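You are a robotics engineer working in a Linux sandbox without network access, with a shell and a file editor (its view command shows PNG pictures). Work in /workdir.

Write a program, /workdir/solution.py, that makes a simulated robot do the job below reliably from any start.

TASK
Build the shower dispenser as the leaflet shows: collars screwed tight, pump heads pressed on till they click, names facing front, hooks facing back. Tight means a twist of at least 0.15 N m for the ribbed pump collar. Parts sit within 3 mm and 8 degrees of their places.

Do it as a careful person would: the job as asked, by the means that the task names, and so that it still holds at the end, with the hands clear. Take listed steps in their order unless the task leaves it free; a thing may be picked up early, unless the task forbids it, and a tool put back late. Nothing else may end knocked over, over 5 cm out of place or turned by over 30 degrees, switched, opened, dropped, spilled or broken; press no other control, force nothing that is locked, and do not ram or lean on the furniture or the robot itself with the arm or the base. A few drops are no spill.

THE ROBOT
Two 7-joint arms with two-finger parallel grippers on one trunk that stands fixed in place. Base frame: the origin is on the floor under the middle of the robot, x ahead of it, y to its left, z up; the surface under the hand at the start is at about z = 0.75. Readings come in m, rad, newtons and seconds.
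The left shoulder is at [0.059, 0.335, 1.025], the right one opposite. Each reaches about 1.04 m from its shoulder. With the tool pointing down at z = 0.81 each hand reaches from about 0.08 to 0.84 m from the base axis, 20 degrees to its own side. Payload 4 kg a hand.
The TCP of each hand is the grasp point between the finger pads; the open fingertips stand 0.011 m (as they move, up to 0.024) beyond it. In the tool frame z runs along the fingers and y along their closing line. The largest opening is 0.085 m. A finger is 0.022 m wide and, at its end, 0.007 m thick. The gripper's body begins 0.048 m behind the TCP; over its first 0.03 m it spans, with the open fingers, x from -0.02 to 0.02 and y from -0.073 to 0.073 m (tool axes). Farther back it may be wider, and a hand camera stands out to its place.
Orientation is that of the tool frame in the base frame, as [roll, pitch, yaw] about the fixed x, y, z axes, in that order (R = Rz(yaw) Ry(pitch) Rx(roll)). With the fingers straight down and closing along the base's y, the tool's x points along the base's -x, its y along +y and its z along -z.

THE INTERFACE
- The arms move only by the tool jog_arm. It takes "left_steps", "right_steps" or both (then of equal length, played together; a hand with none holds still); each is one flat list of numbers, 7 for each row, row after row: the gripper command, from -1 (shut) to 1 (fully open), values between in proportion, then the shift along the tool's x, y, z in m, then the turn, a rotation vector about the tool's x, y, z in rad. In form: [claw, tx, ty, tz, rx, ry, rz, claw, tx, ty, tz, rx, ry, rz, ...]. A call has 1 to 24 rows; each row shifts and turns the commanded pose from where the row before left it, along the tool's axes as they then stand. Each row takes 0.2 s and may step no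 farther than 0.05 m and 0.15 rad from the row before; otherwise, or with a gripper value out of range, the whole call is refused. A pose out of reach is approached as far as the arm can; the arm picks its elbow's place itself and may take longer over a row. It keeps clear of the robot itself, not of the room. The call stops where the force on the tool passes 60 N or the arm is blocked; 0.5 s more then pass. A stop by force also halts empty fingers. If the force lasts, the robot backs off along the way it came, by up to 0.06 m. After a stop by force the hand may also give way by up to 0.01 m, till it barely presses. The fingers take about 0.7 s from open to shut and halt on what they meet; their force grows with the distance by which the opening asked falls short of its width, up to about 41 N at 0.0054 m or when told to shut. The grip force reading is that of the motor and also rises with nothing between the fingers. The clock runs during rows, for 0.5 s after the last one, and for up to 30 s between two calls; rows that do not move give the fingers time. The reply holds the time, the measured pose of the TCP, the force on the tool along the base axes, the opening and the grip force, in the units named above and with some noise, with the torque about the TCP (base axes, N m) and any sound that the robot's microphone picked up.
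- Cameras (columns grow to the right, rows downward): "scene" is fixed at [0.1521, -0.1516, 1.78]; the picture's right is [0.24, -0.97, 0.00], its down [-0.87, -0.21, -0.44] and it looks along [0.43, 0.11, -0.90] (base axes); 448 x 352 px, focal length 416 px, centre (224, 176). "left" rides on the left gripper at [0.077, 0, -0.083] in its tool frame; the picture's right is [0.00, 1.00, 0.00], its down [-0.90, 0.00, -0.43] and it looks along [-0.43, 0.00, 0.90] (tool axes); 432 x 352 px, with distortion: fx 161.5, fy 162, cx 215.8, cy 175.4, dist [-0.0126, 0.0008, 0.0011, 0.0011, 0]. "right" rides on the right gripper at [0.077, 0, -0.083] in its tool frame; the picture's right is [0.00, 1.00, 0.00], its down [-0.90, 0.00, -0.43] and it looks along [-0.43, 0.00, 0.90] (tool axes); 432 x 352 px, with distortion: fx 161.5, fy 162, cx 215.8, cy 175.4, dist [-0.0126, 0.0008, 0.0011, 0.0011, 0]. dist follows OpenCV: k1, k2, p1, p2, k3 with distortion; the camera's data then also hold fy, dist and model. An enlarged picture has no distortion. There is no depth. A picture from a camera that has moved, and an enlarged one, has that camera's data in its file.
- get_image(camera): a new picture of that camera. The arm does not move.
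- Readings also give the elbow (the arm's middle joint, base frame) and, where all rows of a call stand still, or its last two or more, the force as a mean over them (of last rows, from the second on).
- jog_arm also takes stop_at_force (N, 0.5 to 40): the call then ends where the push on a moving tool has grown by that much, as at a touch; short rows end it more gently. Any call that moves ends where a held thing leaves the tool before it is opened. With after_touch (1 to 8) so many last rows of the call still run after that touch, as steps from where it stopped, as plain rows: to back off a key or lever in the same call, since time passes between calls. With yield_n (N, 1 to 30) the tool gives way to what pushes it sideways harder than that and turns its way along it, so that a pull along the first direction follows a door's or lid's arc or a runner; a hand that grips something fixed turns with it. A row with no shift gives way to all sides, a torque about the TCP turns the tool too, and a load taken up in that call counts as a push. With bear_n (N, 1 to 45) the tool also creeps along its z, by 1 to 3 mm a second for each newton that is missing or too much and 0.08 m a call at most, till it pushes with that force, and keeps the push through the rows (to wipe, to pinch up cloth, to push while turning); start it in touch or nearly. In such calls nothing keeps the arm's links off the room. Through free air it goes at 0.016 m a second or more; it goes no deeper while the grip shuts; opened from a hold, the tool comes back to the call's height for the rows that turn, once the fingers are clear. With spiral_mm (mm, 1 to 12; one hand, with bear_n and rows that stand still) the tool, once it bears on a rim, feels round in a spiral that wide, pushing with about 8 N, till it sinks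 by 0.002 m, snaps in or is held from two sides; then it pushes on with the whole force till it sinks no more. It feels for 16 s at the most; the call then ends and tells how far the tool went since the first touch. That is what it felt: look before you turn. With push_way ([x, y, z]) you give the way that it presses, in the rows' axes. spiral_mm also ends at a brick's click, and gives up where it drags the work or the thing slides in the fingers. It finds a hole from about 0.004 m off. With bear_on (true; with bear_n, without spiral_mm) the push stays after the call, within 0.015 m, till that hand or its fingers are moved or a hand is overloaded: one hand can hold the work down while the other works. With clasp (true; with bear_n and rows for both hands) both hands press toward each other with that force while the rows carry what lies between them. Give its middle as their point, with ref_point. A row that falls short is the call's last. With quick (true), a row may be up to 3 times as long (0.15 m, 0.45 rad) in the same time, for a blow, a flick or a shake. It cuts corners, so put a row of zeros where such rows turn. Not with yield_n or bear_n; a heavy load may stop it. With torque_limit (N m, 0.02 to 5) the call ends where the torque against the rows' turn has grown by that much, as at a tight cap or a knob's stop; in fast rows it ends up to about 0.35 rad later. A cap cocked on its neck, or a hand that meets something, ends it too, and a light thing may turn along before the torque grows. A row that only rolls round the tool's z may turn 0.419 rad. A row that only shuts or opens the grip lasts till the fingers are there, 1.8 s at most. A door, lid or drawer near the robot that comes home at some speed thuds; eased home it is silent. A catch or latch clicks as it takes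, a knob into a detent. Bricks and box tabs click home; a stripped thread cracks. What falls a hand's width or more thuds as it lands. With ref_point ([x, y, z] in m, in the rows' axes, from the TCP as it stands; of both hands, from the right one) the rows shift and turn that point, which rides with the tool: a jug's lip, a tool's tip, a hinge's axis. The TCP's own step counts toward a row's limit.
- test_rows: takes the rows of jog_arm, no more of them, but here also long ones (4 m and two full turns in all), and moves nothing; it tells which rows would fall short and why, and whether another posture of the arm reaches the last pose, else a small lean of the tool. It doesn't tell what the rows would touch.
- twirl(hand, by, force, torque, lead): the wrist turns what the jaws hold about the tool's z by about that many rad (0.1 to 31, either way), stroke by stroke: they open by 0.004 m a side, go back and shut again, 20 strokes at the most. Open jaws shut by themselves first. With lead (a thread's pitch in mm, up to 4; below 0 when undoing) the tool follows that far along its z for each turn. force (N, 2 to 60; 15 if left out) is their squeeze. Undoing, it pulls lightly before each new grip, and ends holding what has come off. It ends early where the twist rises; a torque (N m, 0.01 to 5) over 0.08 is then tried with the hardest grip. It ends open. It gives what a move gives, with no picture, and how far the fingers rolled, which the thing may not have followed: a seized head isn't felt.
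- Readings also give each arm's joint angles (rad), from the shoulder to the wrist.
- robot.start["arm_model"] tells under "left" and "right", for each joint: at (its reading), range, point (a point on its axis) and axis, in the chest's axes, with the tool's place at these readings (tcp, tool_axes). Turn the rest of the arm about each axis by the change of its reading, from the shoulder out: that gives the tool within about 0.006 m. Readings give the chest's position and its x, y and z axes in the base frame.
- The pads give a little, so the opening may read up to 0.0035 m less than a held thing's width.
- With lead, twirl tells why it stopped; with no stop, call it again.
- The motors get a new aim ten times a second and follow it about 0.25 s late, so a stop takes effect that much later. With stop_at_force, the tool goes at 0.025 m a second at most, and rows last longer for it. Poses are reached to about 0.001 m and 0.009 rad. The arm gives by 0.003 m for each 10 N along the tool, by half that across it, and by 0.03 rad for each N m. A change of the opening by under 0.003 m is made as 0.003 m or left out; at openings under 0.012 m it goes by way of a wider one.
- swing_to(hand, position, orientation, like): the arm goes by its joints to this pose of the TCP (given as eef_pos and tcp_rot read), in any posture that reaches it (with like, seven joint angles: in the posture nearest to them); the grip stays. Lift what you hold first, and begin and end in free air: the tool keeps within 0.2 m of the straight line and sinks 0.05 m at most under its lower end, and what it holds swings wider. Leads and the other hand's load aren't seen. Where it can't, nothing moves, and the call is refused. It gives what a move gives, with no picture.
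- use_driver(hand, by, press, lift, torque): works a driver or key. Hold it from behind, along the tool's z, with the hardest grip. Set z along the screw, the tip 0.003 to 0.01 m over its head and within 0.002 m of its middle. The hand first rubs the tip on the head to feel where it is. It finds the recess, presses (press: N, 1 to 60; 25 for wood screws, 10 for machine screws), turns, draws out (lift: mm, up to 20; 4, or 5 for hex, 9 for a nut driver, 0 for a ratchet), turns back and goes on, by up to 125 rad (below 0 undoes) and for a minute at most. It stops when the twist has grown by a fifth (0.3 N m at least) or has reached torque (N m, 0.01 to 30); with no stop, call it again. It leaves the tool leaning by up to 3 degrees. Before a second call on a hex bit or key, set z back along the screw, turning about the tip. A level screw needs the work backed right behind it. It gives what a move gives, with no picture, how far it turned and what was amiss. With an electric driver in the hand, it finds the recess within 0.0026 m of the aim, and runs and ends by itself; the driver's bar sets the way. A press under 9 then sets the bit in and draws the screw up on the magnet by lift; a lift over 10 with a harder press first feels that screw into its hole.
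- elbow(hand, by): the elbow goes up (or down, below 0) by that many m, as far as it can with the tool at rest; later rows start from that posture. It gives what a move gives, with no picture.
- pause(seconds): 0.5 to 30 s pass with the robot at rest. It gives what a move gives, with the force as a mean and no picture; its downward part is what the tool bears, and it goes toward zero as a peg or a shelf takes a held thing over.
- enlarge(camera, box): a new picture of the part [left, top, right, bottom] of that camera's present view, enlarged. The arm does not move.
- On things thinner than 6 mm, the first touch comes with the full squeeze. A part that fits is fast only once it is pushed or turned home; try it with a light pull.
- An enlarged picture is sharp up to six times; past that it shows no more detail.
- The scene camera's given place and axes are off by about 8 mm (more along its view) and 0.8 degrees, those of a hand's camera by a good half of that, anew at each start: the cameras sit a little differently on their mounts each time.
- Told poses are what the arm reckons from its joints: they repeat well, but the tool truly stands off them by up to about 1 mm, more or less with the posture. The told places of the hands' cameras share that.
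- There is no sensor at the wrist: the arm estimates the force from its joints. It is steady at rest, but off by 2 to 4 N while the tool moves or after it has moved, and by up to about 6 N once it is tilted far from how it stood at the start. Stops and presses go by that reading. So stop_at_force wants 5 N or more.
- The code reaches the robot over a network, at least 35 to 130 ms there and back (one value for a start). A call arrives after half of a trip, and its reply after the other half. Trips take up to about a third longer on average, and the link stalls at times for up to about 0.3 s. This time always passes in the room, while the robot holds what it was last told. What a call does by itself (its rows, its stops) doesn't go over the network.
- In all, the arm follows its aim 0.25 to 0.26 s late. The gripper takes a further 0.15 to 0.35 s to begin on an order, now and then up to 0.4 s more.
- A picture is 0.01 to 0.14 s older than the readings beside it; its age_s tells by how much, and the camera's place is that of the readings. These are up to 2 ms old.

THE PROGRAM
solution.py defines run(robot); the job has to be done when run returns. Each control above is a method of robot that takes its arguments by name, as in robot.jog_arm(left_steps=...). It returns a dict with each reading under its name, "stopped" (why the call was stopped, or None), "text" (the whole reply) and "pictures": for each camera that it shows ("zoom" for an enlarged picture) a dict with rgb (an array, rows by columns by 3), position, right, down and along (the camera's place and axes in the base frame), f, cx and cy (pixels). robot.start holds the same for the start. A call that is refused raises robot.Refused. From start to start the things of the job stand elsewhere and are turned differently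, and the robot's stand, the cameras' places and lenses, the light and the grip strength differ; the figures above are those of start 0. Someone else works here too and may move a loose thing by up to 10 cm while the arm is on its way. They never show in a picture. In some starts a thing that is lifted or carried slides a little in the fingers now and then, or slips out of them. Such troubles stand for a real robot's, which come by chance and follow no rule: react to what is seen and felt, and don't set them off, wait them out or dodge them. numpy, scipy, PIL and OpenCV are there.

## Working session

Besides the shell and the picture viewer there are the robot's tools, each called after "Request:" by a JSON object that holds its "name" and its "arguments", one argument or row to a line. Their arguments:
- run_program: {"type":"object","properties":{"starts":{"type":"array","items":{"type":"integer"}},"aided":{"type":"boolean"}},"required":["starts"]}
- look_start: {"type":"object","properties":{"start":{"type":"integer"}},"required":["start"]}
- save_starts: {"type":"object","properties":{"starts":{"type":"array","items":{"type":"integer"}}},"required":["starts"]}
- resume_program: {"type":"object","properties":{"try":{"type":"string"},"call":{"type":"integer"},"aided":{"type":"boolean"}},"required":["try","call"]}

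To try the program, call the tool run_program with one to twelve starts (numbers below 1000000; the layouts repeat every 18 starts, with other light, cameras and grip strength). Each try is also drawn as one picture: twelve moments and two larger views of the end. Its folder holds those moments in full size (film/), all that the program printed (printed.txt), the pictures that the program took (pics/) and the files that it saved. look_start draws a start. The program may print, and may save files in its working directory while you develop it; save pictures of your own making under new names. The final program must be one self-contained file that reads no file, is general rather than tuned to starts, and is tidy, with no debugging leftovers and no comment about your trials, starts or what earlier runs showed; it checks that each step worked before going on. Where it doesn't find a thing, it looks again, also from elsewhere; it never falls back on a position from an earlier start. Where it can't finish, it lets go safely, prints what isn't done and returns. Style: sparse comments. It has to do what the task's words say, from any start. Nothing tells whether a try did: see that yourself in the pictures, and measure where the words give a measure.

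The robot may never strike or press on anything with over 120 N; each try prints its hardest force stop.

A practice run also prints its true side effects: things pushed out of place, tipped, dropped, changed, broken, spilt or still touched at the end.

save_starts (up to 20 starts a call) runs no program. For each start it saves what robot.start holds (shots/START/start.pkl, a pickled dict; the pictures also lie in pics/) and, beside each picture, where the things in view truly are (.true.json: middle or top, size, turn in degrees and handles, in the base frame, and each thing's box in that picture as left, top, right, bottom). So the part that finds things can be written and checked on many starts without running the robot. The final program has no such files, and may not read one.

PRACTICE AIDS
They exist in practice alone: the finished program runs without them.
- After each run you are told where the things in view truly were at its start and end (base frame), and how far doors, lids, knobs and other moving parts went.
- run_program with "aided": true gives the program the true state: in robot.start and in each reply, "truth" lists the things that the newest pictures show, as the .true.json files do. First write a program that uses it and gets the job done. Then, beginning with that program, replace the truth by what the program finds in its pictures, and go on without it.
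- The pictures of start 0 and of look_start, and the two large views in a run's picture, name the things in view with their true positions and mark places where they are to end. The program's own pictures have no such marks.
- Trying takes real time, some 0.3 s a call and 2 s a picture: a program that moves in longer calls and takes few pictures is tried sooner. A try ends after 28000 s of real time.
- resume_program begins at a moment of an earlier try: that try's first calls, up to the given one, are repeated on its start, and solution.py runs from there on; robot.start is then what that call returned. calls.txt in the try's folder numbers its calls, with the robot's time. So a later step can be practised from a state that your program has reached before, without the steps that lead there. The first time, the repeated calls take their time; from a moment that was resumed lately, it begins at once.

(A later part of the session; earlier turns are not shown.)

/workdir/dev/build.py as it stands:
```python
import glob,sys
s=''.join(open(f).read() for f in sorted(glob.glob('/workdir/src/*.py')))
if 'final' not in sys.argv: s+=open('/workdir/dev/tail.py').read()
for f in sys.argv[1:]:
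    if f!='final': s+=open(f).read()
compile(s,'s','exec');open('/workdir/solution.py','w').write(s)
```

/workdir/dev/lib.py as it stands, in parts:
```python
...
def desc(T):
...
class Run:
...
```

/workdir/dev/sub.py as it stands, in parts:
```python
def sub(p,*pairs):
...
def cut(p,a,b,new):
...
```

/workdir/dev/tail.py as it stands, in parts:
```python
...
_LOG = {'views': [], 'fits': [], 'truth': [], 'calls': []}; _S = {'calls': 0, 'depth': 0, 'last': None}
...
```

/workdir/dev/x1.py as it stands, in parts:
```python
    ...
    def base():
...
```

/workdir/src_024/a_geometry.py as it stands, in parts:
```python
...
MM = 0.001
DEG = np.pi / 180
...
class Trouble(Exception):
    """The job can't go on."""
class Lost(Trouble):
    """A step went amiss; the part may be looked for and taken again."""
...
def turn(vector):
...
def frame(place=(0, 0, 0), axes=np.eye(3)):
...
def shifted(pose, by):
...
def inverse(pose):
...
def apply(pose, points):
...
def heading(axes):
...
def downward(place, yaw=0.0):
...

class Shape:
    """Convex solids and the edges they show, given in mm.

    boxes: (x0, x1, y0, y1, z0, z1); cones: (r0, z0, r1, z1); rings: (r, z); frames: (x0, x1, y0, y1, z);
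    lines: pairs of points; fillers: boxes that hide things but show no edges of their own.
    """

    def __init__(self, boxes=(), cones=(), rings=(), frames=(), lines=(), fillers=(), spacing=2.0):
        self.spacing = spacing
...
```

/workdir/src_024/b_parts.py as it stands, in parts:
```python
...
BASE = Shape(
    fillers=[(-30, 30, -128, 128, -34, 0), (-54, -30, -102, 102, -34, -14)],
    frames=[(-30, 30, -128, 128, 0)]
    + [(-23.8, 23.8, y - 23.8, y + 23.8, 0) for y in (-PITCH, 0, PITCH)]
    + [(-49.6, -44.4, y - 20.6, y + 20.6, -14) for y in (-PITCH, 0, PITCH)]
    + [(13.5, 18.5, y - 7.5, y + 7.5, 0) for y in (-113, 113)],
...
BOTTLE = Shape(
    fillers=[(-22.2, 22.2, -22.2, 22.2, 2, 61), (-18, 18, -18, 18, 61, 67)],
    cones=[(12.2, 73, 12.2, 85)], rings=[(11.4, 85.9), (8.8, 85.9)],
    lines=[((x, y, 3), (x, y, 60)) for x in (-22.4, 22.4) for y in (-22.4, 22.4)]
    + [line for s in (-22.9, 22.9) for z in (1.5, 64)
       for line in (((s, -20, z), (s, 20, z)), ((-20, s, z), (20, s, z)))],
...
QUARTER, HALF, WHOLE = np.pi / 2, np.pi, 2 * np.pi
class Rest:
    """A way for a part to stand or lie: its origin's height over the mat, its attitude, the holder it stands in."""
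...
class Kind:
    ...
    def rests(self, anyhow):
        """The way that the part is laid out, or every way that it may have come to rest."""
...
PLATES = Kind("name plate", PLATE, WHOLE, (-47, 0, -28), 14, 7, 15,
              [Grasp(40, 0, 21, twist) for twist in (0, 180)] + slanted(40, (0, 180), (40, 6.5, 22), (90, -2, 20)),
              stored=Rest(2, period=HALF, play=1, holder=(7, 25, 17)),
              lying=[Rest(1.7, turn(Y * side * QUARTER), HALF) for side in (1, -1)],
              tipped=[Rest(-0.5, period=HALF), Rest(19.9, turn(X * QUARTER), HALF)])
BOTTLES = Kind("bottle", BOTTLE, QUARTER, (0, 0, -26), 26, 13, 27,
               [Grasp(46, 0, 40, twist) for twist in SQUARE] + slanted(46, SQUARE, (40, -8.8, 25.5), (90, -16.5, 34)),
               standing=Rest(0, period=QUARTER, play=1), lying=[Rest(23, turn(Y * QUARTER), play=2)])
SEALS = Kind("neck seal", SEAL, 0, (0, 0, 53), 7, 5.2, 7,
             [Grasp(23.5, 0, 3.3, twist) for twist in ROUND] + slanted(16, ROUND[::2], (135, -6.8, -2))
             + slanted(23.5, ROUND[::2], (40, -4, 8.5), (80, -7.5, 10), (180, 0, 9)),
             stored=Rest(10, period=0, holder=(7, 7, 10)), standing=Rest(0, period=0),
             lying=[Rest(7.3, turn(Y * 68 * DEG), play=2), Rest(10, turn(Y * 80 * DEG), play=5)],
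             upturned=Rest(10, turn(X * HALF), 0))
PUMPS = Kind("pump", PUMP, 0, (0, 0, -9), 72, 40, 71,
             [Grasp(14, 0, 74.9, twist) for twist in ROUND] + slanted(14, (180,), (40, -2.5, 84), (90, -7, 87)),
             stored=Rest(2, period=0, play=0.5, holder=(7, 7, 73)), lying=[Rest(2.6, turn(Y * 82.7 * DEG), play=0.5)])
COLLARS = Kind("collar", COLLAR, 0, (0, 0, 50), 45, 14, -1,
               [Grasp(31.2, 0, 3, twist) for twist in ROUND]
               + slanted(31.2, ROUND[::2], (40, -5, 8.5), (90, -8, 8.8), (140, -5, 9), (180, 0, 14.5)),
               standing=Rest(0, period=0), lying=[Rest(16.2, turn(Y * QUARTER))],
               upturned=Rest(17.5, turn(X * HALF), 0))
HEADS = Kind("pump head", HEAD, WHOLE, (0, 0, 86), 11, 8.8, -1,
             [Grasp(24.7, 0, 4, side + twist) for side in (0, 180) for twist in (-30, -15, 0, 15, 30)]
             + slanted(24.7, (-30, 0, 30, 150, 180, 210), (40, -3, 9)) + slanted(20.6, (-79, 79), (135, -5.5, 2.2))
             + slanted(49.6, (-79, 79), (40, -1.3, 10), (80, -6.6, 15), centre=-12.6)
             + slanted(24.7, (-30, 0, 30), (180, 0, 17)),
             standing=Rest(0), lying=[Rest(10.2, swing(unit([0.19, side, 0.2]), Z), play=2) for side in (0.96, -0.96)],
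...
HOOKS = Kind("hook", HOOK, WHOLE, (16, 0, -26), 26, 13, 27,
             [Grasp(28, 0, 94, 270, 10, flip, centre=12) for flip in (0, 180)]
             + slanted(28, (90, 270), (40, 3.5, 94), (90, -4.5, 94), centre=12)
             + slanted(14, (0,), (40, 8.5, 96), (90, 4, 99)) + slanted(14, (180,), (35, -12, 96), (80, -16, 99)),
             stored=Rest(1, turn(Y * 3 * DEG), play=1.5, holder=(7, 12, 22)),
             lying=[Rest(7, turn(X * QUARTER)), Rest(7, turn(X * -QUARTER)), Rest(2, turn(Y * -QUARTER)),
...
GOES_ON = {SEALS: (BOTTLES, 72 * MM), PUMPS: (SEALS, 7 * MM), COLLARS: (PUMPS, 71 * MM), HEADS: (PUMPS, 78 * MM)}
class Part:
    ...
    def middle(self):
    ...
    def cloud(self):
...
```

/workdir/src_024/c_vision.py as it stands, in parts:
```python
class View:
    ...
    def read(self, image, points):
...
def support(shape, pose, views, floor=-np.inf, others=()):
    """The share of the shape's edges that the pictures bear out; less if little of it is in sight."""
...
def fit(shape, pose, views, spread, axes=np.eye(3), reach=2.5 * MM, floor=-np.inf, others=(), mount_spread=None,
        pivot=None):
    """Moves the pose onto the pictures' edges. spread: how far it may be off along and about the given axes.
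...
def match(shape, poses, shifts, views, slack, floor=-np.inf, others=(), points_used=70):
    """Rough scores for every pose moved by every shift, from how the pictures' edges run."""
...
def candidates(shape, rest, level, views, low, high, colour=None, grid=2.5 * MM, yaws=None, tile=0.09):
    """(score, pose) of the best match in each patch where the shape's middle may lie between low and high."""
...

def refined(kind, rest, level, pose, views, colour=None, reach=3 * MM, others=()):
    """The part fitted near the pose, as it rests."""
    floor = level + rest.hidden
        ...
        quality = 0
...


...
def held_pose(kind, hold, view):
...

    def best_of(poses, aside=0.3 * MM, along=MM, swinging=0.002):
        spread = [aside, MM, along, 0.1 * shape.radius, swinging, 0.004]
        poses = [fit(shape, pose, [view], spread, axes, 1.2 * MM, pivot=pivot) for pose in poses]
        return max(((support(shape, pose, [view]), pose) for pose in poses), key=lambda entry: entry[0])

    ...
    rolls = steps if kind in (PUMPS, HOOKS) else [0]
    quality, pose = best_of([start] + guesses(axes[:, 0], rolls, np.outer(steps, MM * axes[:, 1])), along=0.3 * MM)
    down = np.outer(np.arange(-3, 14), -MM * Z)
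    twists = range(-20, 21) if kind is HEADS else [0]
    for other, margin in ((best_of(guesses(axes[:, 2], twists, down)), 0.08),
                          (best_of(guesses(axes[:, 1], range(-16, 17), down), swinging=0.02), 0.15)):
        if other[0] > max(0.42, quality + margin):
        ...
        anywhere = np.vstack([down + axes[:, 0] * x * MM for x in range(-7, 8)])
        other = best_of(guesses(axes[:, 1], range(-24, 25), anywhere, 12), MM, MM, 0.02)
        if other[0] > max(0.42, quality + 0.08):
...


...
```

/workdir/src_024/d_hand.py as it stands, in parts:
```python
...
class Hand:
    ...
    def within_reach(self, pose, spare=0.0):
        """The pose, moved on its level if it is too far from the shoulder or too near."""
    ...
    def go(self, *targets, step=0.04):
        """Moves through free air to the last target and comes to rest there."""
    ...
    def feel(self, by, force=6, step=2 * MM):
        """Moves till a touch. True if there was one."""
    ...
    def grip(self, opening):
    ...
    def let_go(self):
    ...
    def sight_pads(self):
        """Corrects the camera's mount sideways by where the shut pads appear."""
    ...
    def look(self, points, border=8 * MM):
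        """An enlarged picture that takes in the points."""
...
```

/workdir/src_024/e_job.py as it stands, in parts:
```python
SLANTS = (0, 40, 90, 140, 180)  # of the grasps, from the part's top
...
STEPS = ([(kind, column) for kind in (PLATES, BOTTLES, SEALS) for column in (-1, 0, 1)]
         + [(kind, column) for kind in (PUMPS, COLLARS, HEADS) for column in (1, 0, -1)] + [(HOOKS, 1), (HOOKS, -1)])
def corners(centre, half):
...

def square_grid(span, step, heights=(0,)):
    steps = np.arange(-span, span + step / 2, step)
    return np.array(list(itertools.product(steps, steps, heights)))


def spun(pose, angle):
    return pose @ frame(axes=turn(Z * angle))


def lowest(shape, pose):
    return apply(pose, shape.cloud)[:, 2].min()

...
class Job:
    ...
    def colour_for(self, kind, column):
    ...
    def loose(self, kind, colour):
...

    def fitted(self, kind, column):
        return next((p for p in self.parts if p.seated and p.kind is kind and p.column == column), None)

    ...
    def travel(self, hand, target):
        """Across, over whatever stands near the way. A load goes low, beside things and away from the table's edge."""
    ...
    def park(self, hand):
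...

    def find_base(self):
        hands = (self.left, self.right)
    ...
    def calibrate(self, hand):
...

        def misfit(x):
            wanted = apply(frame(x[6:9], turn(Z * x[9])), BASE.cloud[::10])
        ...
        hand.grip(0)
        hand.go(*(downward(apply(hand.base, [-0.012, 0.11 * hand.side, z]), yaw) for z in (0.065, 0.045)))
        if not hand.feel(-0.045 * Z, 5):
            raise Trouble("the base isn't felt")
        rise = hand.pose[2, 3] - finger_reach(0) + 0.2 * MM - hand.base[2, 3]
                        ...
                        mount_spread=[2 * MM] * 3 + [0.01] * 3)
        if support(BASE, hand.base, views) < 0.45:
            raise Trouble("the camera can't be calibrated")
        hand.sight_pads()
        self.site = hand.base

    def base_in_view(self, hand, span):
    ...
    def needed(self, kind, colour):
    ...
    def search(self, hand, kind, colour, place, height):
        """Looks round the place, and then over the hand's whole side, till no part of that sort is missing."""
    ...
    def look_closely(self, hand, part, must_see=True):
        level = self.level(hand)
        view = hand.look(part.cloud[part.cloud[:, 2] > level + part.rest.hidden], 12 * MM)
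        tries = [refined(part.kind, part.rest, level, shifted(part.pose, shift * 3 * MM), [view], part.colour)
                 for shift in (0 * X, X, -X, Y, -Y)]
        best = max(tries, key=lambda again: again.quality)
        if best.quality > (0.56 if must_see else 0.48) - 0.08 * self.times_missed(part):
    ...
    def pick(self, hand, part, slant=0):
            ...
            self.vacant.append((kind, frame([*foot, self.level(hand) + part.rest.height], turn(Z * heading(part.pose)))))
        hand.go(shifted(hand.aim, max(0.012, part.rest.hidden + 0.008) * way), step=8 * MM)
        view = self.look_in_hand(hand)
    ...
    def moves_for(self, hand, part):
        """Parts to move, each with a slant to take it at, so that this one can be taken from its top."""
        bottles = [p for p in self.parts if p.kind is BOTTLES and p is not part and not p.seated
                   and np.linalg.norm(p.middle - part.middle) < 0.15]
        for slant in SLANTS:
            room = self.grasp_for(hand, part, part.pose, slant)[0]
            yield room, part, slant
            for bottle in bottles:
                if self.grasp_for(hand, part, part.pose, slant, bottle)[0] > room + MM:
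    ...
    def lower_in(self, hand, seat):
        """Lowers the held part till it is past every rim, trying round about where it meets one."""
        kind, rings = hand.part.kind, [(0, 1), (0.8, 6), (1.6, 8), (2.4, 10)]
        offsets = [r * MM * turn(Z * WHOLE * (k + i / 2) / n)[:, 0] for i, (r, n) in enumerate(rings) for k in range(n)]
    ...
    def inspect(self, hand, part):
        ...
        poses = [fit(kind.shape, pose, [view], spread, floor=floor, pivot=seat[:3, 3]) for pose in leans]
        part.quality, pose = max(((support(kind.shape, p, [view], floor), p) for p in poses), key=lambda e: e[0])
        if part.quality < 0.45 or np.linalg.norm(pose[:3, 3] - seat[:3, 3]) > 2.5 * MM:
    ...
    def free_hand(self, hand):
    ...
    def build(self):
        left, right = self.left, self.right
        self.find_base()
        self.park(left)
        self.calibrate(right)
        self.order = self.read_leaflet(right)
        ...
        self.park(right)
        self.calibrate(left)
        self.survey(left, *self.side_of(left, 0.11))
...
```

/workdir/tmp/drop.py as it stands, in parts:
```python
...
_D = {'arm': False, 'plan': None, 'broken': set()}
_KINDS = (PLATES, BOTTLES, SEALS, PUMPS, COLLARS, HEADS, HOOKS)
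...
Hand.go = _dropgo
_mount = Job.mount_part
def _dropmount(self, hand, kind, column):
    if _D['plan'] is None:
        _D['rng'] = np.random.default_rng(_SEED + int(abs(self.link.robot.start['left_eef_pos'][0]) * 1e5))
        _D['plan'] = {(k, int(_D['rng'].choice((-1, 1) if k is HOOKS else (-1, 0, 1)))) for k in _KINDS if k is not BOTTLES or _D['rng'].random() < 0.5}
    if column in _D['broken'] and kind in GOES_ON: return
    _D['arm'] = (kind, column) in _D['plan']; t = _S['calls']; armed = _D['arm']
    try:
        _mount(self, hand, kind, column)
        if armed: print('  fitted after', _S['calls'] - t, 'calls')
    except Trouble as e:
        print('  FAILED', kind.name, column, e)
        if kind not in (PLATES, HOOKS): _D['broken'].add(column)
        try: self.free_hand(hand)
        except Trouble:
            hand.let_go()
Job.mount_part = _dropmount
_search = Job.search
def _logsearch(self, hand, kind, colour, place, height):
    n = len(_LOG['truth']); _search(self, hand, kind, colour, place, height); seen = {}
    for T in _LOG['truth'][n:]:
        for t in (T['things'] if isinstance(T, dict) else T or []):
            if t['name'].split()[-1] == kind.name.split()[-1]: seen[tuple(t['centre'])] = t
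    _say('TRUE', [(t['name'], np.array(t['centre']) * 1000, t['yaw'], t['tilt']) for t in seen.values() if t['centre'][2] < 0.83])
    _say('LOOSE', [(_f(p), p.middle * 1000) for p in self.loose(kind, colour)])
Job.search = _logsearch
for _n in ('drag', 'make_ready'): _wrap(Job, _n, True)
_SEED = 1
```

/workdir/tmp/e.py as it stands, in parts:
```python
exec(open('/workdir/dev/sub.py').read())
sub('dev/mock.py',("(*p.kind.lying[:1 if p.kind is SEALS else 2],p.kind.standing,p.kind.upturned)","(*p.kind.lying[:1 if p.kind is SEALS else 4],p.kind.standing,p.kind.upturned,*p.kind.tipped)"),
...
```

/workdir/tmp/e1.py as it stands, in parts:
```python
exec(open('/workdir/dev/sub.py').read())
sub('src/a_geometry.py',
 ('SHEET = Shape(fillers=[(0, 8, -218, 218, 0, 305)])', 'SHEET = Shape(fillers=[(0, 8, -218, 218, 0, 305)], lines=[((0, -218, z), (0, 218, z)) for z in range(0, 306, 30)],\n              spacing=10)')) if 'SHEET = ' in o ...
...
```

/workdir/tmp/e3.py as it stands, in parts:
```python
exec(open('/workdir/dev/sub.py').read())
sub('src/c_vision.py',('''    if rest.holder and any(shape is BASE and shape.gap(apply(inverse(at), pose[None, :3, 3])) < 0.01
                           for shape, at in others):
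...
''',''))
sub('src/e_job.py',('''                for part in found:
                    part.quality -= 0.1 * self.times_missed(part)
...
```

```bash
cd /workdir && cat dev/sub.py && cat > tmp/ed1.py <<'E'
exec(open('/workdir/dev/sub.py').read())
cut('src/e_job.py','    def find_base(self):','        def misfit(x):','''    def find_base(self, hand):
        """Gives both hands a rough pose of the base."""
        level = 0.76
        for attempt in range(4):
            view = hand.look(corners([0.56, hand.pose[1, 3] - hand.side * 0.2, level], [0.15, 0.32, 0]))
            guesses = candidates(BASE, Rest(34), level, [view], (0.36, -0.4), (0.76, 0.4), grid=5 * MM,
                                 yaws=np.arange(-30, 31, 3) * DEG, tile=0.2)
            quality, pose = best_of([(0, None)] + [base_near(guess, view) for _, guess in guesses[:6]])
            if quality > 0.6:
                self.site = self.left.base = self.right.base = frame(pose[:3, 3], turn(Z * heading(pose)))
                return
            hand.go(downward([0.5 + 0.05 * attempt, hand.side * (0.2 - 0.05 * attempt), 1.05]))
        raise Trouble("the base isn't found")

    def calibrate(self, hand):
        """Finds the base and the camera's mount together, from round the base and a touch on its top."""
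        views, seen, yaw, hand.mount[:] = [], [], heading(hand.base), 0
        for place, twist in (((0.02, 0, 0.12), HALF), ((0.02, 0, 0.12), QUARTER), ((0.02, 0, 0.12), 0),
                             ((0.07, -0.06, 0.07), 0), ((0.07, 0.06, 0.07), 0)):
            target = downward(apply(hand.base, place), yaw + hand.side * twist)
            hand.go(hand.within_reach(target, 0.015)) if twist < HALF else self.travel(hand, target)
            view = hand.look(apply(hand.base, BASE.cloud), 15 * MM)
            quality, pose = base_near(hand.base, view)
            if quality < 0.6:
                raise Lost("the base isn't where it was")
            views.append(view)
            seen.append(apply(inverse(view.camera) @ pose, BASE.cloud[::10]))

''')
sub('src/e_job.py',
('''for z in (0.065, 0.045)))
        if not hand.feel(-0.045 * Z, 5):
            raise Trouble("the base isn't felt")''','''for z in (0.075, 0.055)))
        if not hand.feel(-0.055 * Z, 5):
            raise Lost("the base isn't felt")'''),
('''        if support(BASE, hand.base, views) < 0.45:
            raise Trouble("the camera can't be calibrated")
        hand.sight_pads()
        self.site = hand.base
''','''        if support(BASE, hand.base, views) < 0.7:
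            raise Lost("the pictures of the base don't agree")
        hand.sight_pads()

    def take_bearings(self, hand):
        for _ in range(3):
            try:
                self.calibrate(hand)
            except Lost as lost:
                print(f"Looking again, as {lost}.")
                hand.aim = hand.pose
                hand.grip(0.085)
                self.park(hand)
                self.find_base(hand)
                continue
            self.site = hand.base
            for other in (self.left, self.right):
                if not other.mount.any() or np.linalg.norm((other.base - hand.base)[:3, 3]) > 5 * MM:
                    other.base = hand.base
            return
        raise Trouble(f"the {hand.name} camera can't be calibrated")
'''),
('''        self.find_base()
        self.park(left)
        self.calibrate(right)''','''        self.find_base(right)
        self.park(left)
        self.take_bearings(right)'''),
('''        self.calibrate(left)''','''        self.take_bearings(left)'''),
('''        level = self.level(hand)
        view = hand.look(part.cloud[part.cloud[:, 2] > level + part.rest.hidden], 12 * MM)
        tries = [refined(part.kind, part.rest, level, shifted(part.pose, shift * 3 * MM), [view], part.colour)
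                 for shift in (0 * X, X, -X, Y, -Y)]
''','''        level, shifts = self.level(hand), square_grid(9 * MM, MM)
        floor, bottles = level + part.rest.hidden, [(BOTTLE, p.pose) for p in self.bottles_near(part)]
        view = hand.look(part.cloud[part.cloud[:, 2] > floor], 12 * MM)
        scores = match(part.kind.shape, [part.pose], shifts, [view], 0.6 * MM, floor, bottles, 150)
        tries = [refined(part.kind, part.rest, level, shifted(part.pose, shift), [view], part.colour, others=bottles)
                 for shift in (*(3 * MM * way for way in (0 * X, X, -X, Y, -Y)), shifts[scores.argmax()])]
'''),
('''    def fitted(self, kind, column):''','''    def bottles_near(self, part):
        return [p for p in self.parts if p.kind is BOTTLES and p is not part and not p.seated
                and np.linalg.norm(p.middle - part.middle) < 0.15]

    def fitted(self, kind, column):'''),
('''        bottles = [p for p in self.parts if p.kind is BOTTLES and p is not part and not p.seated
                   and np.linalg.norm(p.middle - part.middle) < 0.15]
        for slant in SLANTS:''','''        for slant in SLANTS:'''),
('for bottle in bottles:','for bottle in self.bottles_near(part):'),
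('''        hand.go(shifted(hand.aim, max(0.012, part.rest.hidden + 0.008) * way), step=8 * MM)''',
'''        lift = 0.04 if kind is PLATES and part.rest.holder else max(0.012, part.rest.hidden + 0.008)
        hand.go(shifted(hand.aim, lift * way), step=8 * MM)'''),
('[(0, 1), (0.8, 6), (1.6, 8), (2.4, 10)]','[(0, 1), (0.8, 6), (1.6, 10), (2.4, 14)]'),
('''        part.quality, pose = max(((support(kind.shape, p, [view], floor), p) for p in poses), key=lambda e: e[0])''',
'''        part.quality, pose = best_of((support(kind.shape, pose, [view], floor), pose) for pose in poses)'''),
('''def square_grid(span, step, heights=(0,)):
    steps = np.arange(-span, span + step / 2, step)
    return np.array(list(itertools.product(steps, steps, heights)))


''',''),
)
sub('src/a_geometry.py',('''class Shape:''','''def square_grid(span, step, heights=(0,)):
    steps = np.arange(-span, span + step / 2, step)
    return np.array(list(itertools.product(steps, steps, heights)))


def best_of(options):
    """The tuple that starts with the highest score."""
    return max(options, key=lambda option: option[0])


class Shape:'''))
sub('src/c_vision.py',('''def refined(kind,''','''def base_near(pose, view):
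    """The quality and the pose of the base, as a camera has it whose mount isn't known yet."""
    shifts = square_grid(28 * MM, 2 * MM, np.arange(-28, 29, 4) * MM)
    scores = match(BASE, [pose], shifts, [view], 1.5 * MM, points_used=200)
    pose = fit(BASE, shifted(pose, shifts[scores.argmax()]), [view], [5 * MM] * 3 + [0.02, 0.02, 0.04], reach=5 * MM)
    return support(BASE, pose, [view]), pose


def refined(kind,'''),
('def best_of(poses, aside','def best_fit(poses, aside'),
('''        return max(((support(shape, pose, [view]), pose) for pose in poses), key=lambda entry: entry[0])''','''        return best_of((support(shape, pose, [view]), pose) for pose in poses)'''),
('quality, pose = best_of([start]','quality, pose = best_fit([start]'),
('((best_of(guesses(axes[:, 2]','((best_fit(guesses(axes[:, 2]'),
('(best_of(guesses(axes[:, 1], range(-16','(best_fit(guesses(axes[:, 1], range(-16'),
('other = best_of(guesses','other = best_fit(guesses'))
E
python3 tmp/ed1.py && grep -n "key=lambda" src/*.py && python3 dev/build.py && head -12 dev/lib.py
```

```text
def sub(p,*pairs):
    p='/workdir/'+p;s=open(p).read()
    for a,b in pairs:
        assert s.count(a)==1,(p,a,s.count(a))
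        s=s.replace(a,b)
    open(p,'w').write(s)
def cut(p,a,b,new):
    "replace from the start of a up to the start of b (None = end)"
    p='/workdir/'+p;s=open(p).read();assert s.count(a)==1,(a,s.count(a));i=s.index(a);k=len(s) if b is None else s.index(b,i+1)
    open(p,'w').write(s[:i]+new+s[k:])
src/a_geometry.py:88:    return max(options, key=lambda option: option[0])
src/c_vision.py:237:    return sorted(found, key=lambda c: -c[0])
src/c_vision.py:303:        near = sorted(views, key=lambda v: -v.shows(middle + 2 * shifts).mean() / v.pixel_size(middle))[:4]
src/c_vision.py:315:    guesses.sort(key=lambda guess: -guess[0])
src/c_vision.py:329:        likely = sorted((p for p in parts if not p.rest.holder), key=lambda p: -p.quality)[:10]
src/c_vision.py:334:    for part in sorted(parts, key=lambda p: -p.quality):
src/e_job.py:106:        poses = min(routes, key=lambda route: route[0])[1]
src/e_job.py:231:                names, centres, sizes = zip(*sorted(three, key=lambda blob: -blob[1][0]))
src/e_job.py:290:                self.parts += [p for p in sorted(found, key=lambda p: -p.quality)[:count] if p.quality > 0.35]
src/e_job.py:313:        return max(options, key=lambda option: option[0])[1:] if options else (-1, None)
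src/e_job.py:327:        best = max(tries, key=lambda again: again.quality)
src/e_job.py:394:                       key=lambda axes: (axes @ hand.hold[:3, :3].T)[2, 2])
src/e_job.py:419:            for _, room, pose in sorted(options, key=lambda option: -option[0]):
src/e_job.py:466:        _, gap, tool = max(options, key=lambda option: option[0], default=(0, 0, None))
src/e_job.py:516:        return shifted(min(poses, key=lambda pose: abs(hand.attitude(pose)[1] - wish)), (kind.entry + height) * Z)
src/e_job.py:706:                part = min(self.loose(kind, colour), key=lambda p: abs(p.middle[1] - hand.base[1, 3]))
import glob,pickle,sys
sys.path.insert(0,'/workdir/dev')
from mont import mont
for _f in sorted(glob.glob('/workdir/src/*.py')): exec(compile(open(_f).read(),_f,'exec'))
np.set_printoptions(precision=2,suppress=True,linewidth=160)
M1={'right':np.array([.06,.13,3.36,-3.67,-4.6,-6.2])/1e3,'left':np.array([-.79,1.6,-1.34,-4.11,-4.77,-5.03])/1e3}
M1['right'][:3]-=np.array([0,-.43,.903])*0.0017
def oldview(f,h,opening=0.085):
    r=pickle.load(open(f,'rb'));p=r['pictures']['zoom']
    if 'readings' in r:
        d=r['readings'];T=frame(d[h+'_eef_pos'],Rotation.from_euler('xyz',d[h+'_tcp_rot']).as_matrix());opening=d[h+'_opening']
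    else:
```

```bash
cd /workdir && sed -i 's/return max(options, key=lambda option: option\[0\])\[1:\] if options else (-1, None)/return best_of(options)[1:] if options else (-1, None)/; s/_, gap, tool = max(options, key=lambda option: option\[0\], default=(0, 0, None))/_, gap, tool = best_of(options) if options else (0, 0, None)/' src/e_job.py && cat > tmp/t_base.py <<'E'
exec(open('/workdir/dev/lib.py').read())
import time
for d in sorted(glob.glob('/workdir/runs/01[679]_*')+glob.glob('/workdir/runs/02[04]_*'))[int(sys.argv[1])::2]:
    r=Run(d.split('/')[-1]);v=r.view(1);v.mount[:]=0;t=time.time()
    g=candidates(BASE,Rest(34),.76,[v],(.36,-.4),(.76,.4),grid=5*MM,yaws=np.arange(-30,31,3)*DEG,tile=.2)
    F=[base_near(p,v) for _,p in g[:6]];q,p=best_of(F);p=frame(p[:3,3],turn(Z*heading(p)));Q=[]
    for n in range(2,7):
        v=r.view(n);v.mount[:]=0;Q.append(base_near(p,v)[0])
    print(d[-12:],desc(p),np.array([f[0] for f in F]),np.array(Q),'%.0fs'%(time.time()-t),flush=True)
E
export OMP_NUM_THREADS=1; (timeout 560 python3 tmp/t_base.py 0 > tmp/b1.txt 2>&1 & timeout 560 python3 tmp/t_base.py 1 > tmp/b2.txt 2>&1; wait); cat tmp/b1.txt tmp/b2.txt
```

```text
/016_start38 544.1 -80.5 798.3 | 0.0 0.0 -0.4 [0.89 0.53 0.52 0.35 0.35 0.37] [0.95 0.96 0.96 0.96 0.97] 2s
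/016_start40 539.0 20.6 788.0 | 0.0 0.0 -0.1 [0.83 0.83 0.51 0.37 0.5  0.31] [0.92 0.93 0.92 0.97 0.97] 2s
/016_start42 540.3 -125.0 805.6 | 0.0 0.0 -0.5 [0.92 0.92 0.5  0.36 0.33 0.25] [0.97 0.94 0.96 0.97 0.97] 2s
/016_start44 547.7 -126.4 783.3 | 0.0 0.0 -0.2 [0.92 0.55 0.39 0.43 0.55 0.55] [0.94 0.96 0.95 0.95 0.95] 2s
/016_start48 544.7 77.8 793.8 | 0.0 0.0 -0.1 [0.87 0.5  0.52 0.32 0.32 0.53] [0.94 0.88 0.94 0.96 0.95] 2s
/016_start50 540.5 17.8 801.1 | 0.0 0.0 0.2 [0.89 0.34 0.54 0.51 0.51 0.32] [0.96 0.95 0.92 0.96 0.96] 2s
/017_start38 544.1 -80.5 798.3 | 0.0 0.0 -0.4 [0.89 0.52 0.52 0.35 0.35 0.37] [0.96 0.97 0.96 0.97 0.97] 2s
/017_start41 542.0 18.8 792.3 | 0.0 0.0 0.1 [0.9  0.54 0.9  0.54 0.54 0.29] [0.95 0.92 0.9  0.94 0.96] 2s
/017_start44 547.7 -126.4 783.3 | 0.0 0.0 -0.2 [0.92 0.39 0.55 0.55 0.41 0.55] [0.94 0.95 0.95 0.95 0.96] 2s
/019_start38 544.1 -80.5 798.3 | 0.0 0.0 -0.4 [0.89 0.52 0.52 0.35 0.35 0.37] [0.96 0.97 0.96 0.97 0.97] 2s
/019_start50 540.5 17.8 801.1 | 0.0 0.0 0.2 [0.9  0.34 0.54 0.52 0.31 0.52] [0.96 0.95 0.92 0.96 0.96] 2s
/019_start60 545.6 -127.8 785.6 | 0.0 0.0 0.3 [0.9  0.56 0.55 0.35 0.41 0.32] [0.94 0.96 0.93 0.96 0.96] 2s
020_start108 542.5 -122.7 796.2 | 0.0 0.0 -0.3 [0.84 0.84 0.51 0.51 0.33 0.35] [0.88 0.9  0.94 0.95 0.96] 2s
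020_start116 540.6 -120.0 791.2 | 0.0 0.0 -0.3 [0.83 0.51 0.83 0.51 0.4  0.35] [0.94 0.93 0.95 0.96 0.97] 2s
020_start123 543.4 -24.7 783.0 | 0.0 0.0 -0.1 [0.92 0.56 0.55 0.92 0.92 0.55] [0.95 0.94 0.95 0.96 0.96] 2s
024_start127 540.3 -17.9 792.5 | 0.0 0.0 -0.4 [0.88 0.53 0.88 0.52 0.53 0.53] [0.93 0.88 0.92 0.96 0.96] 2s
024_start130 546.6 25.1 779.1 | 0.0 0.0 0.1 [0.91 0.91 0.56 0.55 0.32 0.31] [0.95 0.93 0.93 0.96 0.94] 2s
024_start132 542.3 -127.1 798.5 | 0.0 0.0 0.1 [0.9  0.9  0.55 0.55 0.39 0.33] [0.96 0.93 0.95 0.96 0.95] 2s
024_start135 535.4 -26.4 790.8 | 0.0 0.0 -0.1 [0.91 0.91 0.91 0.53 0.33 0.53] [0.94 0.94 0.95 0.96 0.96] 2s
024_start137 541.0 -81.1 791.1 | 0.0 0.0 -0.3 [0.91 0.91 0.54 0.54 0.38 0.4 ] [0.96 0.95 0.94 0.95 0.96] 2s
024_start140 538.6 31.0 798.8 | 0.0 0.0 0.1 [0.92 0.92 0.55 0.54 0.55 0.4 ] [0.96 0.93 0.94 0.94 0.96] 2s
/016_start39 548.1 22.4 793.7 | 0.0 0.0 -0.5 [0.91 0.91 0.91 0.91 0.55 0.39] [0.96 0.95 0.93 0.96 0.97] 2s
/016_start41 542.0 18.8 792.2 | 0.0 0.0 0.1 [0.9  0.54 0.54 0.9  0.47 0.3 ] [0.96 0.92 0.92 0.94 0.97] 2s
/016_start43 541.4 -31.1 795.0 | 0.0 0.0 0.4 [0.89 0.89 0.54 0.54 0.88 0.54] [0.96 0.95 0.95 0.95 0.96] 2s
/016_start45 548.1 -20.8 788.4 | 0.0 0.0 -0.1 [0.91 0.53 0.54 0.91 0.36 0.91] [0.96 0.91 0.92 0.94 0.94] 2s
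/016_start49 544.5 26.9 792.0 | 0.0 0.0 -0.1 [0.91 0.91 0.53 0.53 0.91 0.27] [0.95 0.93 0.95 0.96 0.96] 2s
/016_start54 534.1 -123.0 803.6 | 0.0 0.0 0.5 [0.91 0.55 0.91 0.54 0.37 0.33] [0.96 0.9  0.92 0.96 0.97] 2s
/017_start39 548.0 22.3 793.9 | 0.0 0.0 -0.5 [0.91 0.91 0.56 0.91 0.55 0.39] [0.96 0.94 0.94 0.95 0.96] 2s
/017_start43 541.4 -31.0 794.9 | 0.0 0.0 0.4 [0.91 0.91 0.54 0.54 0.9  0.54] [0.96 0.95 0.95 0.95 0.96] 2s
/017_start50 540.5 17.8 801.1 | 0.0 0.0 0.2 [0.9  0.34 0.54 0.52 0.52 0.32] [0.95 0.95 0.93 0.96 0.96] 2s
/019_start41 542.0 18.8 792.2 | 0.0 0.0 0.1 [0.9  0.54 0.9  0.54 0.54 0.31] [0.95 0.94 0.92 0.95 0.97] 2s
/019_start55 546.8 -23.4 793.2 | 0.0 0.0 -0.2 [0.89 0.9  0.52 0.89 0.54 0.54] [0.95 0.93 0.93 0.96 0.96] 2s
/019_start65 540.9 -80.6 798.7 | 0.0 0.0 0.0 [0.86 0.86 0.86 0.51 0.33 0.31] [0.95 0.95 0.95 0.97 0.97] 2s
020_start111 541.1 23.8 795.3 | 0.0 0.0 -0.3 [0.91 0.63 0.55 0.49 0.3  0.4 ] [0.96 0.94 0.95 0.97 0.97] 2s
020_start120 541.6 72.1 791.7 | 0.0 0.0 -0.1 [0.9  0.52 0.9  0.35 0.29 0.33] [0.96 0.95 0.94 0.96 0.95] 2s
020_start125 543.4 32.4 788.3 | 0.0 0.0 0.1 [0.92 0.53 0.92 0.54 0.35 0.4 ] [0.95 0.94 0.95 0.94 0.96] 2s
024_start128 545.1 -81.7 786.6 | 0.0 0.0 0.2 [0.66 0.4  0.82 0.56 0.38 0.17] [0.93 0.96 0.95 0.95 0.95] 2s
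024_start131 543.0 25.1 793.9 | 0.0 0.0 0.2 [0.87 0.87 0.27 0.87 0.5  0.33] [0.96 0.92 0.93 0.96 0.97] 2s
024_start133 542.5 -25.4 787.6 | 0.0 0.0 0.2 [0.91 0.44 0.55 0.91 0.5  0.55] [0.95 0.92 0.92 0.96 0.96] 2s
024_start136 531.5 -26.8 793.7 | 0.0 0.0 0.5 [0.9  0.39 0.53 0.3  0.26 0.53] [0.96 0.91 0.95 0.98 0.97] 2s
024_start139 543.1 27.5 788.4 | 0.0 0.0 0.2 [0.9  0.52 0.53 0.37 0.28 0.34] [0.95 0.92 0.95 0.96 0.97] 2s
024_start142 544.0 -79.8 795.8 | 0.0 0.0 -0.4 [0.93 0.58 0.56 0.43 0.4  0.46] [0.96 0.96 0.95 0.96 0.96] 2s
```

```bash
cd /workdir && python3 - <<'E'
exec(open('/workdir/dev/sub.py').read())
sub('src/e_job.py',('if quality > 0.6:\n                self.site','if quality > 0.7:\n                self.site'),('''            if quality < 0.6:
                raise Lost("the base isn't where''','''            if quality < 0.7:
                raise Lost("the base isn't where'''))
E
cat > tmp/t_close.py <<'E'
exec(open('/workdir/dev/lib.py').read())
import re,types
K={k.name:k for k in (PLATES,BOTTLES,SEALS,PUMPS,COLLARS,HEADS,HOOKS)}
def P(s):
    a,b=s.split('|');return frame(np.array(a.split(),float)/1000,Rotation.from_euler('xyz',np.array(b.split(),float)*DEG).as_matrix())
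for d in sys.argv[1:]:
    r=Run(d);L=open(r.d+'/log.txt').read().split('\n');bott={};out=[]
    for i,l in enumerate(L):
        m=re.search(r'spot \S+ \((\w+) bottle\[(.*?)\]',l)
        if m: bott[m[1]]=P(m[2])
        m=re.search(r'\*pick \w (orange |green |blue )?([a-z ]+)\[(.*?)\]q\S+ t=',l)
        if not m: continue
        k=K[m[2]];c=m[1] and m[1].strip();n=int(L[i+1].split()[0].split('/')[1])-1
        old=re.search(r'\[(.*?)\]q(\S+)',L[i+1]);pose=P(m[3]);v=r.view(n)
        rest=k.rests(False)[0]
        if k is BOTTLES: rest=Rest((pose[2,3]-.76)/MM,pose[:3,:3],play=1)
        part=Part(k,pose,rest,.5,c)
        j=Job.__new__(Job);j.parts=[part]+[Part(BOTTLES,p,None,.5,cc) for cc,p in bott.items() if not(k is BOTTLES and cc==c)];j.misses=[]
        h=types.SimpleNamespace(base=frame([.54,0,.794]),look=lambda *a:v)
        try: j.look_closely(h,part);s='%.2f'%part.quality
        except Lost: s='LOST'
        out.append('%s %s/%s'%(k.name[-4:],s,old[2] if old else 'LOST')+(' d%.1f'%(np.linalg.norm((P(old[1])-part.pose)[:3,3])*1000) if old else ' '+desc(part.pose)))
        if k is BOTTLES and old: bott.pop(c,None)
    print(d,' | '.join(out),flush=True)
E
OMP_NUM_THREADS=1 python3 tmp/t_close.py 024_start139 024_start142 024_start133 024_start136 024_start128 024_start137
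```

```text
024_start139 late 0.88/0.88 d0.1 | late 0.87/LOST 454.8 365.1 762.9 | 0.2 -1.0 0.3 | late 0.87/0.64 d0.1 | late 0.87/0.87 d0.0 | ttle 0.71/0.71 d0.1 | ttle 0.63/0.63 d0.1 | ttle 0.73/0.72 d0.0 | seal 0.87/0.87 d0.0 | seal 0.88/0.88 d0.0 | seal 0.88/0.88 d0.1 | pump 0.73/0.73 d0.0 | pump 0.72/0.72 d0.1 | pump 0.71/0.71 d0.0 | llar 0.87/0.88 d0.1 | llar 0.88/0.88 d0.1 | llar 0.87/0.87 d0.1 | llar 0.89/0.89 d0.0 | head 0.78/0.78 d0.1 | head 0.77/0.77 d0.0 | head 0.76/0.76 d0.0 | hook 0.73/0.73 d0.1 | hook 0.75/0.75 d0.1 | hook 0.73/0.72 d1.1
024_start142 late 0.86/0.86 d0.0 | late 0.82/0.82 d0.1 | late 0.87/LOST 455.0 105.2 763.1 | 0.2 -0.6 0.1 | late 0.88/0.88 d0.1 | ttle 0.68/0.68 d0.1 | ttle 0.67/0.67 d0.1 | ttle 0.71/0.72 d0.1 | seal 0.86/0.85 d0.1 | seal 0.85/0.85 d0.0 | seal 0.86/0.86 d0.1 | pump 0.72/0.72 d0.0 | pump 0.72/0.72 d0.1 | pump 0.71/0.71 d0.1 | llar 0.83/0.83 d0.0 | llar 0.88/0.88 d0.1 | llar 0.90/0.90 d0.1 | head 0.76/0.76 d0.1 | head 0.77/0.77 d0.1 | head 0.74/0.74 d0.0 | hook 0.68/0.67 d0.1 | hook 0.73/0.73 d0.0
024_start133 late 0.87/0.87 d0.1 | late 0.86/0.86 d0.1 | late 0.87/0.87 d0.0 | ttle LOST/LOST 649.8 391.8 761.1 | -0.0 -0.2 13.6 | ttle 0.67/0.67 d0.1 | ttle 0.68/0.68 d0.1 | ttle 0.70/0.70 d0.1 | seal 0.89/0.89 d0.1 | seal 0.89/0.89 d0.1 | seal 0.89/0.89 d0.1 | pump 0.72/0.72 d0.0 | pump 0.73/0.73 d0.1 | pump 0.73/0.73 d0.1 | llar 0.86/0.85 d0.1 | llar 0.89/0.89 d0.1 | llar 0.84/0.84 d0.0 | head 0.77/0.77 d0.1 | head 0.74/0.75 d0.0 | head 0.75/0.75 d0.0 | hook 0.72/0.72 d0.2 | hook 0.70/0.69 d0.3
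024_start136 late 0.85/0.85 d0.0 | late 0.83/0.84 d0.0 | late 0.87/0.87 d0.1 | ttle 0.65/0.65 d0.1 | ttle 0.69/0.69 d0.0 | ttle 0.72/0.72 d0.1 | seal 0.87/0.87 d0.0 | seal 0.87/0.86 d0.0 | seal 0.87/0.87 d0.1 | pump 0.71/0.71 d0.0 | pump 0.70/0.70 d0.1 | pump 0.71/0.71 d0.0 | llar 0.86/0.86 d0.0 | llar 0.85/0.85 d0.1 | llar 0.88/0.87 d0.1 | head 0.76/0.76 d0.1 | head 0.78/0.78 d0.0 | head 0.78/0.77 d0.1 | hook 0.71/0.71 d0.1 | hook 0.74/0.74 d0.1
024_start128 late 0.86/0.86 d0.1 | late 0.82/0.82 d0.0 | late 0.79/0.71 d0.1 | ttle 0.71/0.71 d0.1 | ttle 0.71/0.71 d0.0 | ttle 0.73/0.73 d0.1 | seal 0.87/0.87 d0.0 | seal 0.87/0.87 d0.1 | seal 0.87/0.87 d0.1 | pump 0.64/0.64 d0.1 | pump 0.69/0.69 d0.1 | pump 0.69/0.69 d0.1 | llar 0.88/0.88 d0.0 | llar 0.86/0.86 d0.0 | llar 0.90/0.90 d0.1 | head 0.80/0.80 d0.0 | head 0.79/0.79 d0.1 | head 0.76/0.77 d0.0 | hook 0.73/0.73 d0.1 | hook 0.74/0.74 d0.1
024_start137 late 0.88/0.88 d0.0 | late 0.85/0.85 d0.0 | late 0.90/0.90 d0.0 | ttle 0.71/0.71 d0.1 | ttle 0.70/0.70 d0.0 | ttle 0.73/0.73 d0.0 | seal 0.88/0.88 d0.0 | seal 0.88/0.88 d0.2 | seal 0.87/0.87 d0.1 | pump 0.71/0.71 d0.0 | pump 0.73/0.73 d0.0 | pump 0.71/0.71 d0.1 | llar 0.86/0.86 d0.0 | llar 0.86/0.86 d0.0 | llar 0.91/0.91 d0.0 | head 0.77/0.77 d0.2 | head 0.77/0.77 d0.0 | head 0.74/0.74 d0.1 | hook 0.75/0.75 d0.1 | hook 0.75/0.74 d0.2
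```

```bash
cd /workdir && python3 - <<'E'
exec(open('/workdir/dev/sub.py').read())
cut('tmp/drop.py','_mount = Job.mount_part','_search = Job.search','''_mount = Job.mount_part
import copy as _cp
_T0 = _tm.time()
def _retire(self, hand, kind, column):
    colour = self.colour_for(kind, column)
    while len(self.loose(kind, colour)) > self.needed(kind, colour) - 1:
        p = min(self.loose(kind, colour), key=lambda p: abs(p.middle[1] - hand.base[1, 3]) + (p.rest is kind.rests(False)[0])); p.kind = _cp.copy(kind)
def _dropmount(self, hand, kind, column):
    if _D['plan'] is None:
        _D['rng'] = np.random.default_rng(_SEED + int(abs(self.link.robot.start['left_eef_pos'][0]) * 1e5))
        _D['plan'] = {(k, c) for k, c in STEPS if _D['rng'].random() < _P[_KINDS.index(k)]}
    if _tm.time() - _T0 > _CAP: raise Trouble('practice time is up')
    if column in _D['broken'] and kind in GOES_ON: return _retire(self, hand, kind, column)
    _D['arm'] = (kind, column) in _D['plan']; t = _S['calls']; armed = _D['arm']; _D['t'] = _tm.time(); _D['n'] = 0
    try:
        _mount(self, hand, kind, column)
        if armed: print('  fitted after', _S['calls'] - t, 'calls', int(_tm.time() - _D['t']), 's', len(self.loose(kind, self.colour_for(kind, column))), 'left of', self.needed(kind, self.colour_for(kind, column)) - 1)
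    except Trouble as e:
        print('  FAILED', kind.name, column, e)
        if kind not in (PLATES, HOOKS): _D['broken'].add(column)
        try: self.free_hand(hand)
        except Trouble:
            hand.let_go()
        _retire(self, hand, kind, column)
Job.mount_part = _dropmount
''')
sub('tmp/drop.py',("    n = len(_LOG['truth']); _search","    _D['n'] = _D.get('n', 0) + 1\n    if _D['n'] > 4 or _D['n'] > 1 and _tm.time() - _D['t'] > 1000: raise Trouble('practice cap')\n    n = len(_LOG['truth']); _search"),
('_SEED = 1','_SEED, _CAP, _P = 2, 5400, (.25, .15, .4, .35, .35, .45, .4)'))
E
python3 dev/build.py && OMP_NUM_THREADS=1 timeout 300 python3 dev/mock.py 4 11 12 3:collar:1 5:seal:2 | cut -c1-250 | grep -v heights; python3 dev/build.py tmp/drop.py; grep -n "def candidates\|def base_near" dev/mock.py
```

```text
['4'] calls 379 rows 2978 pics 128 16s {'lower_in seal / bottle': 0, 'pick pump / pump': 2, 'put pump / pump': 1}
  put down green bottle 656.0 105.0 758.9 | -0.0 -0.0 180.0 tool 651.0 105.0 800.8 | 180.0 -40.0 0.0
['11'] calls 395 rows 3109 pics 132 16s {'travel  / bottle': 11, 'travel bottle / sheet': 8, 'lower_in seal / bottle': 0, 'pick pump / pump': 2, 'put pump / pump': 1}
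['12'] calls 387 rows 3113 pics 128 15s {'lower_in seal / bottle': 0, 'pick pump / pump': 2, 'put pump / pump': 1, 'travel hook / head': 6, 'travel hook / collar': 10}
  dropped collar 627.6 -73.8 760.0 | 0.0 0.0 21.2
Looking again, as the collar has slipped out.
['3', 'collar', '1'] calls 393 rows 3045 pics 134 14s {'lower_in seal / bottle': 0, 'pick pump / pump': 2, 'put pump / pump': 1}
  dropped neck seal 615.0 137.6 767.3 | 0.0 68.0 119.7
Looking again, as the neck seal has slipped out.
  drag neck seal 613.1 141.0 805.4 | 180.0 0.0 180.0
Looking again, as the neck seal can't be got at.
  put down neck seal 431.0 115.0 760.5 | -0.0 0.0 -0.0 tool 419.6 115.0 787.3 | 180.0 40.0 180.0
['5', 'seal', '2'] calls 416 rows 3230 pics 142 18s {'pick seal / FLOOR': 2, 'lower_in seal / bottle': 0, 'drag seal / seal': 0, 'put_down seal / FLOOR': 2, 'pick pump / pump': 2, 'put pump / pump': 1}
82:def candidates(*a,**k): return [(1,M.w.left.base.copy())]
```

```bash
cd /workdir && rm -rf src_025 && cp -r src src_025
```

```text
(no output)
```

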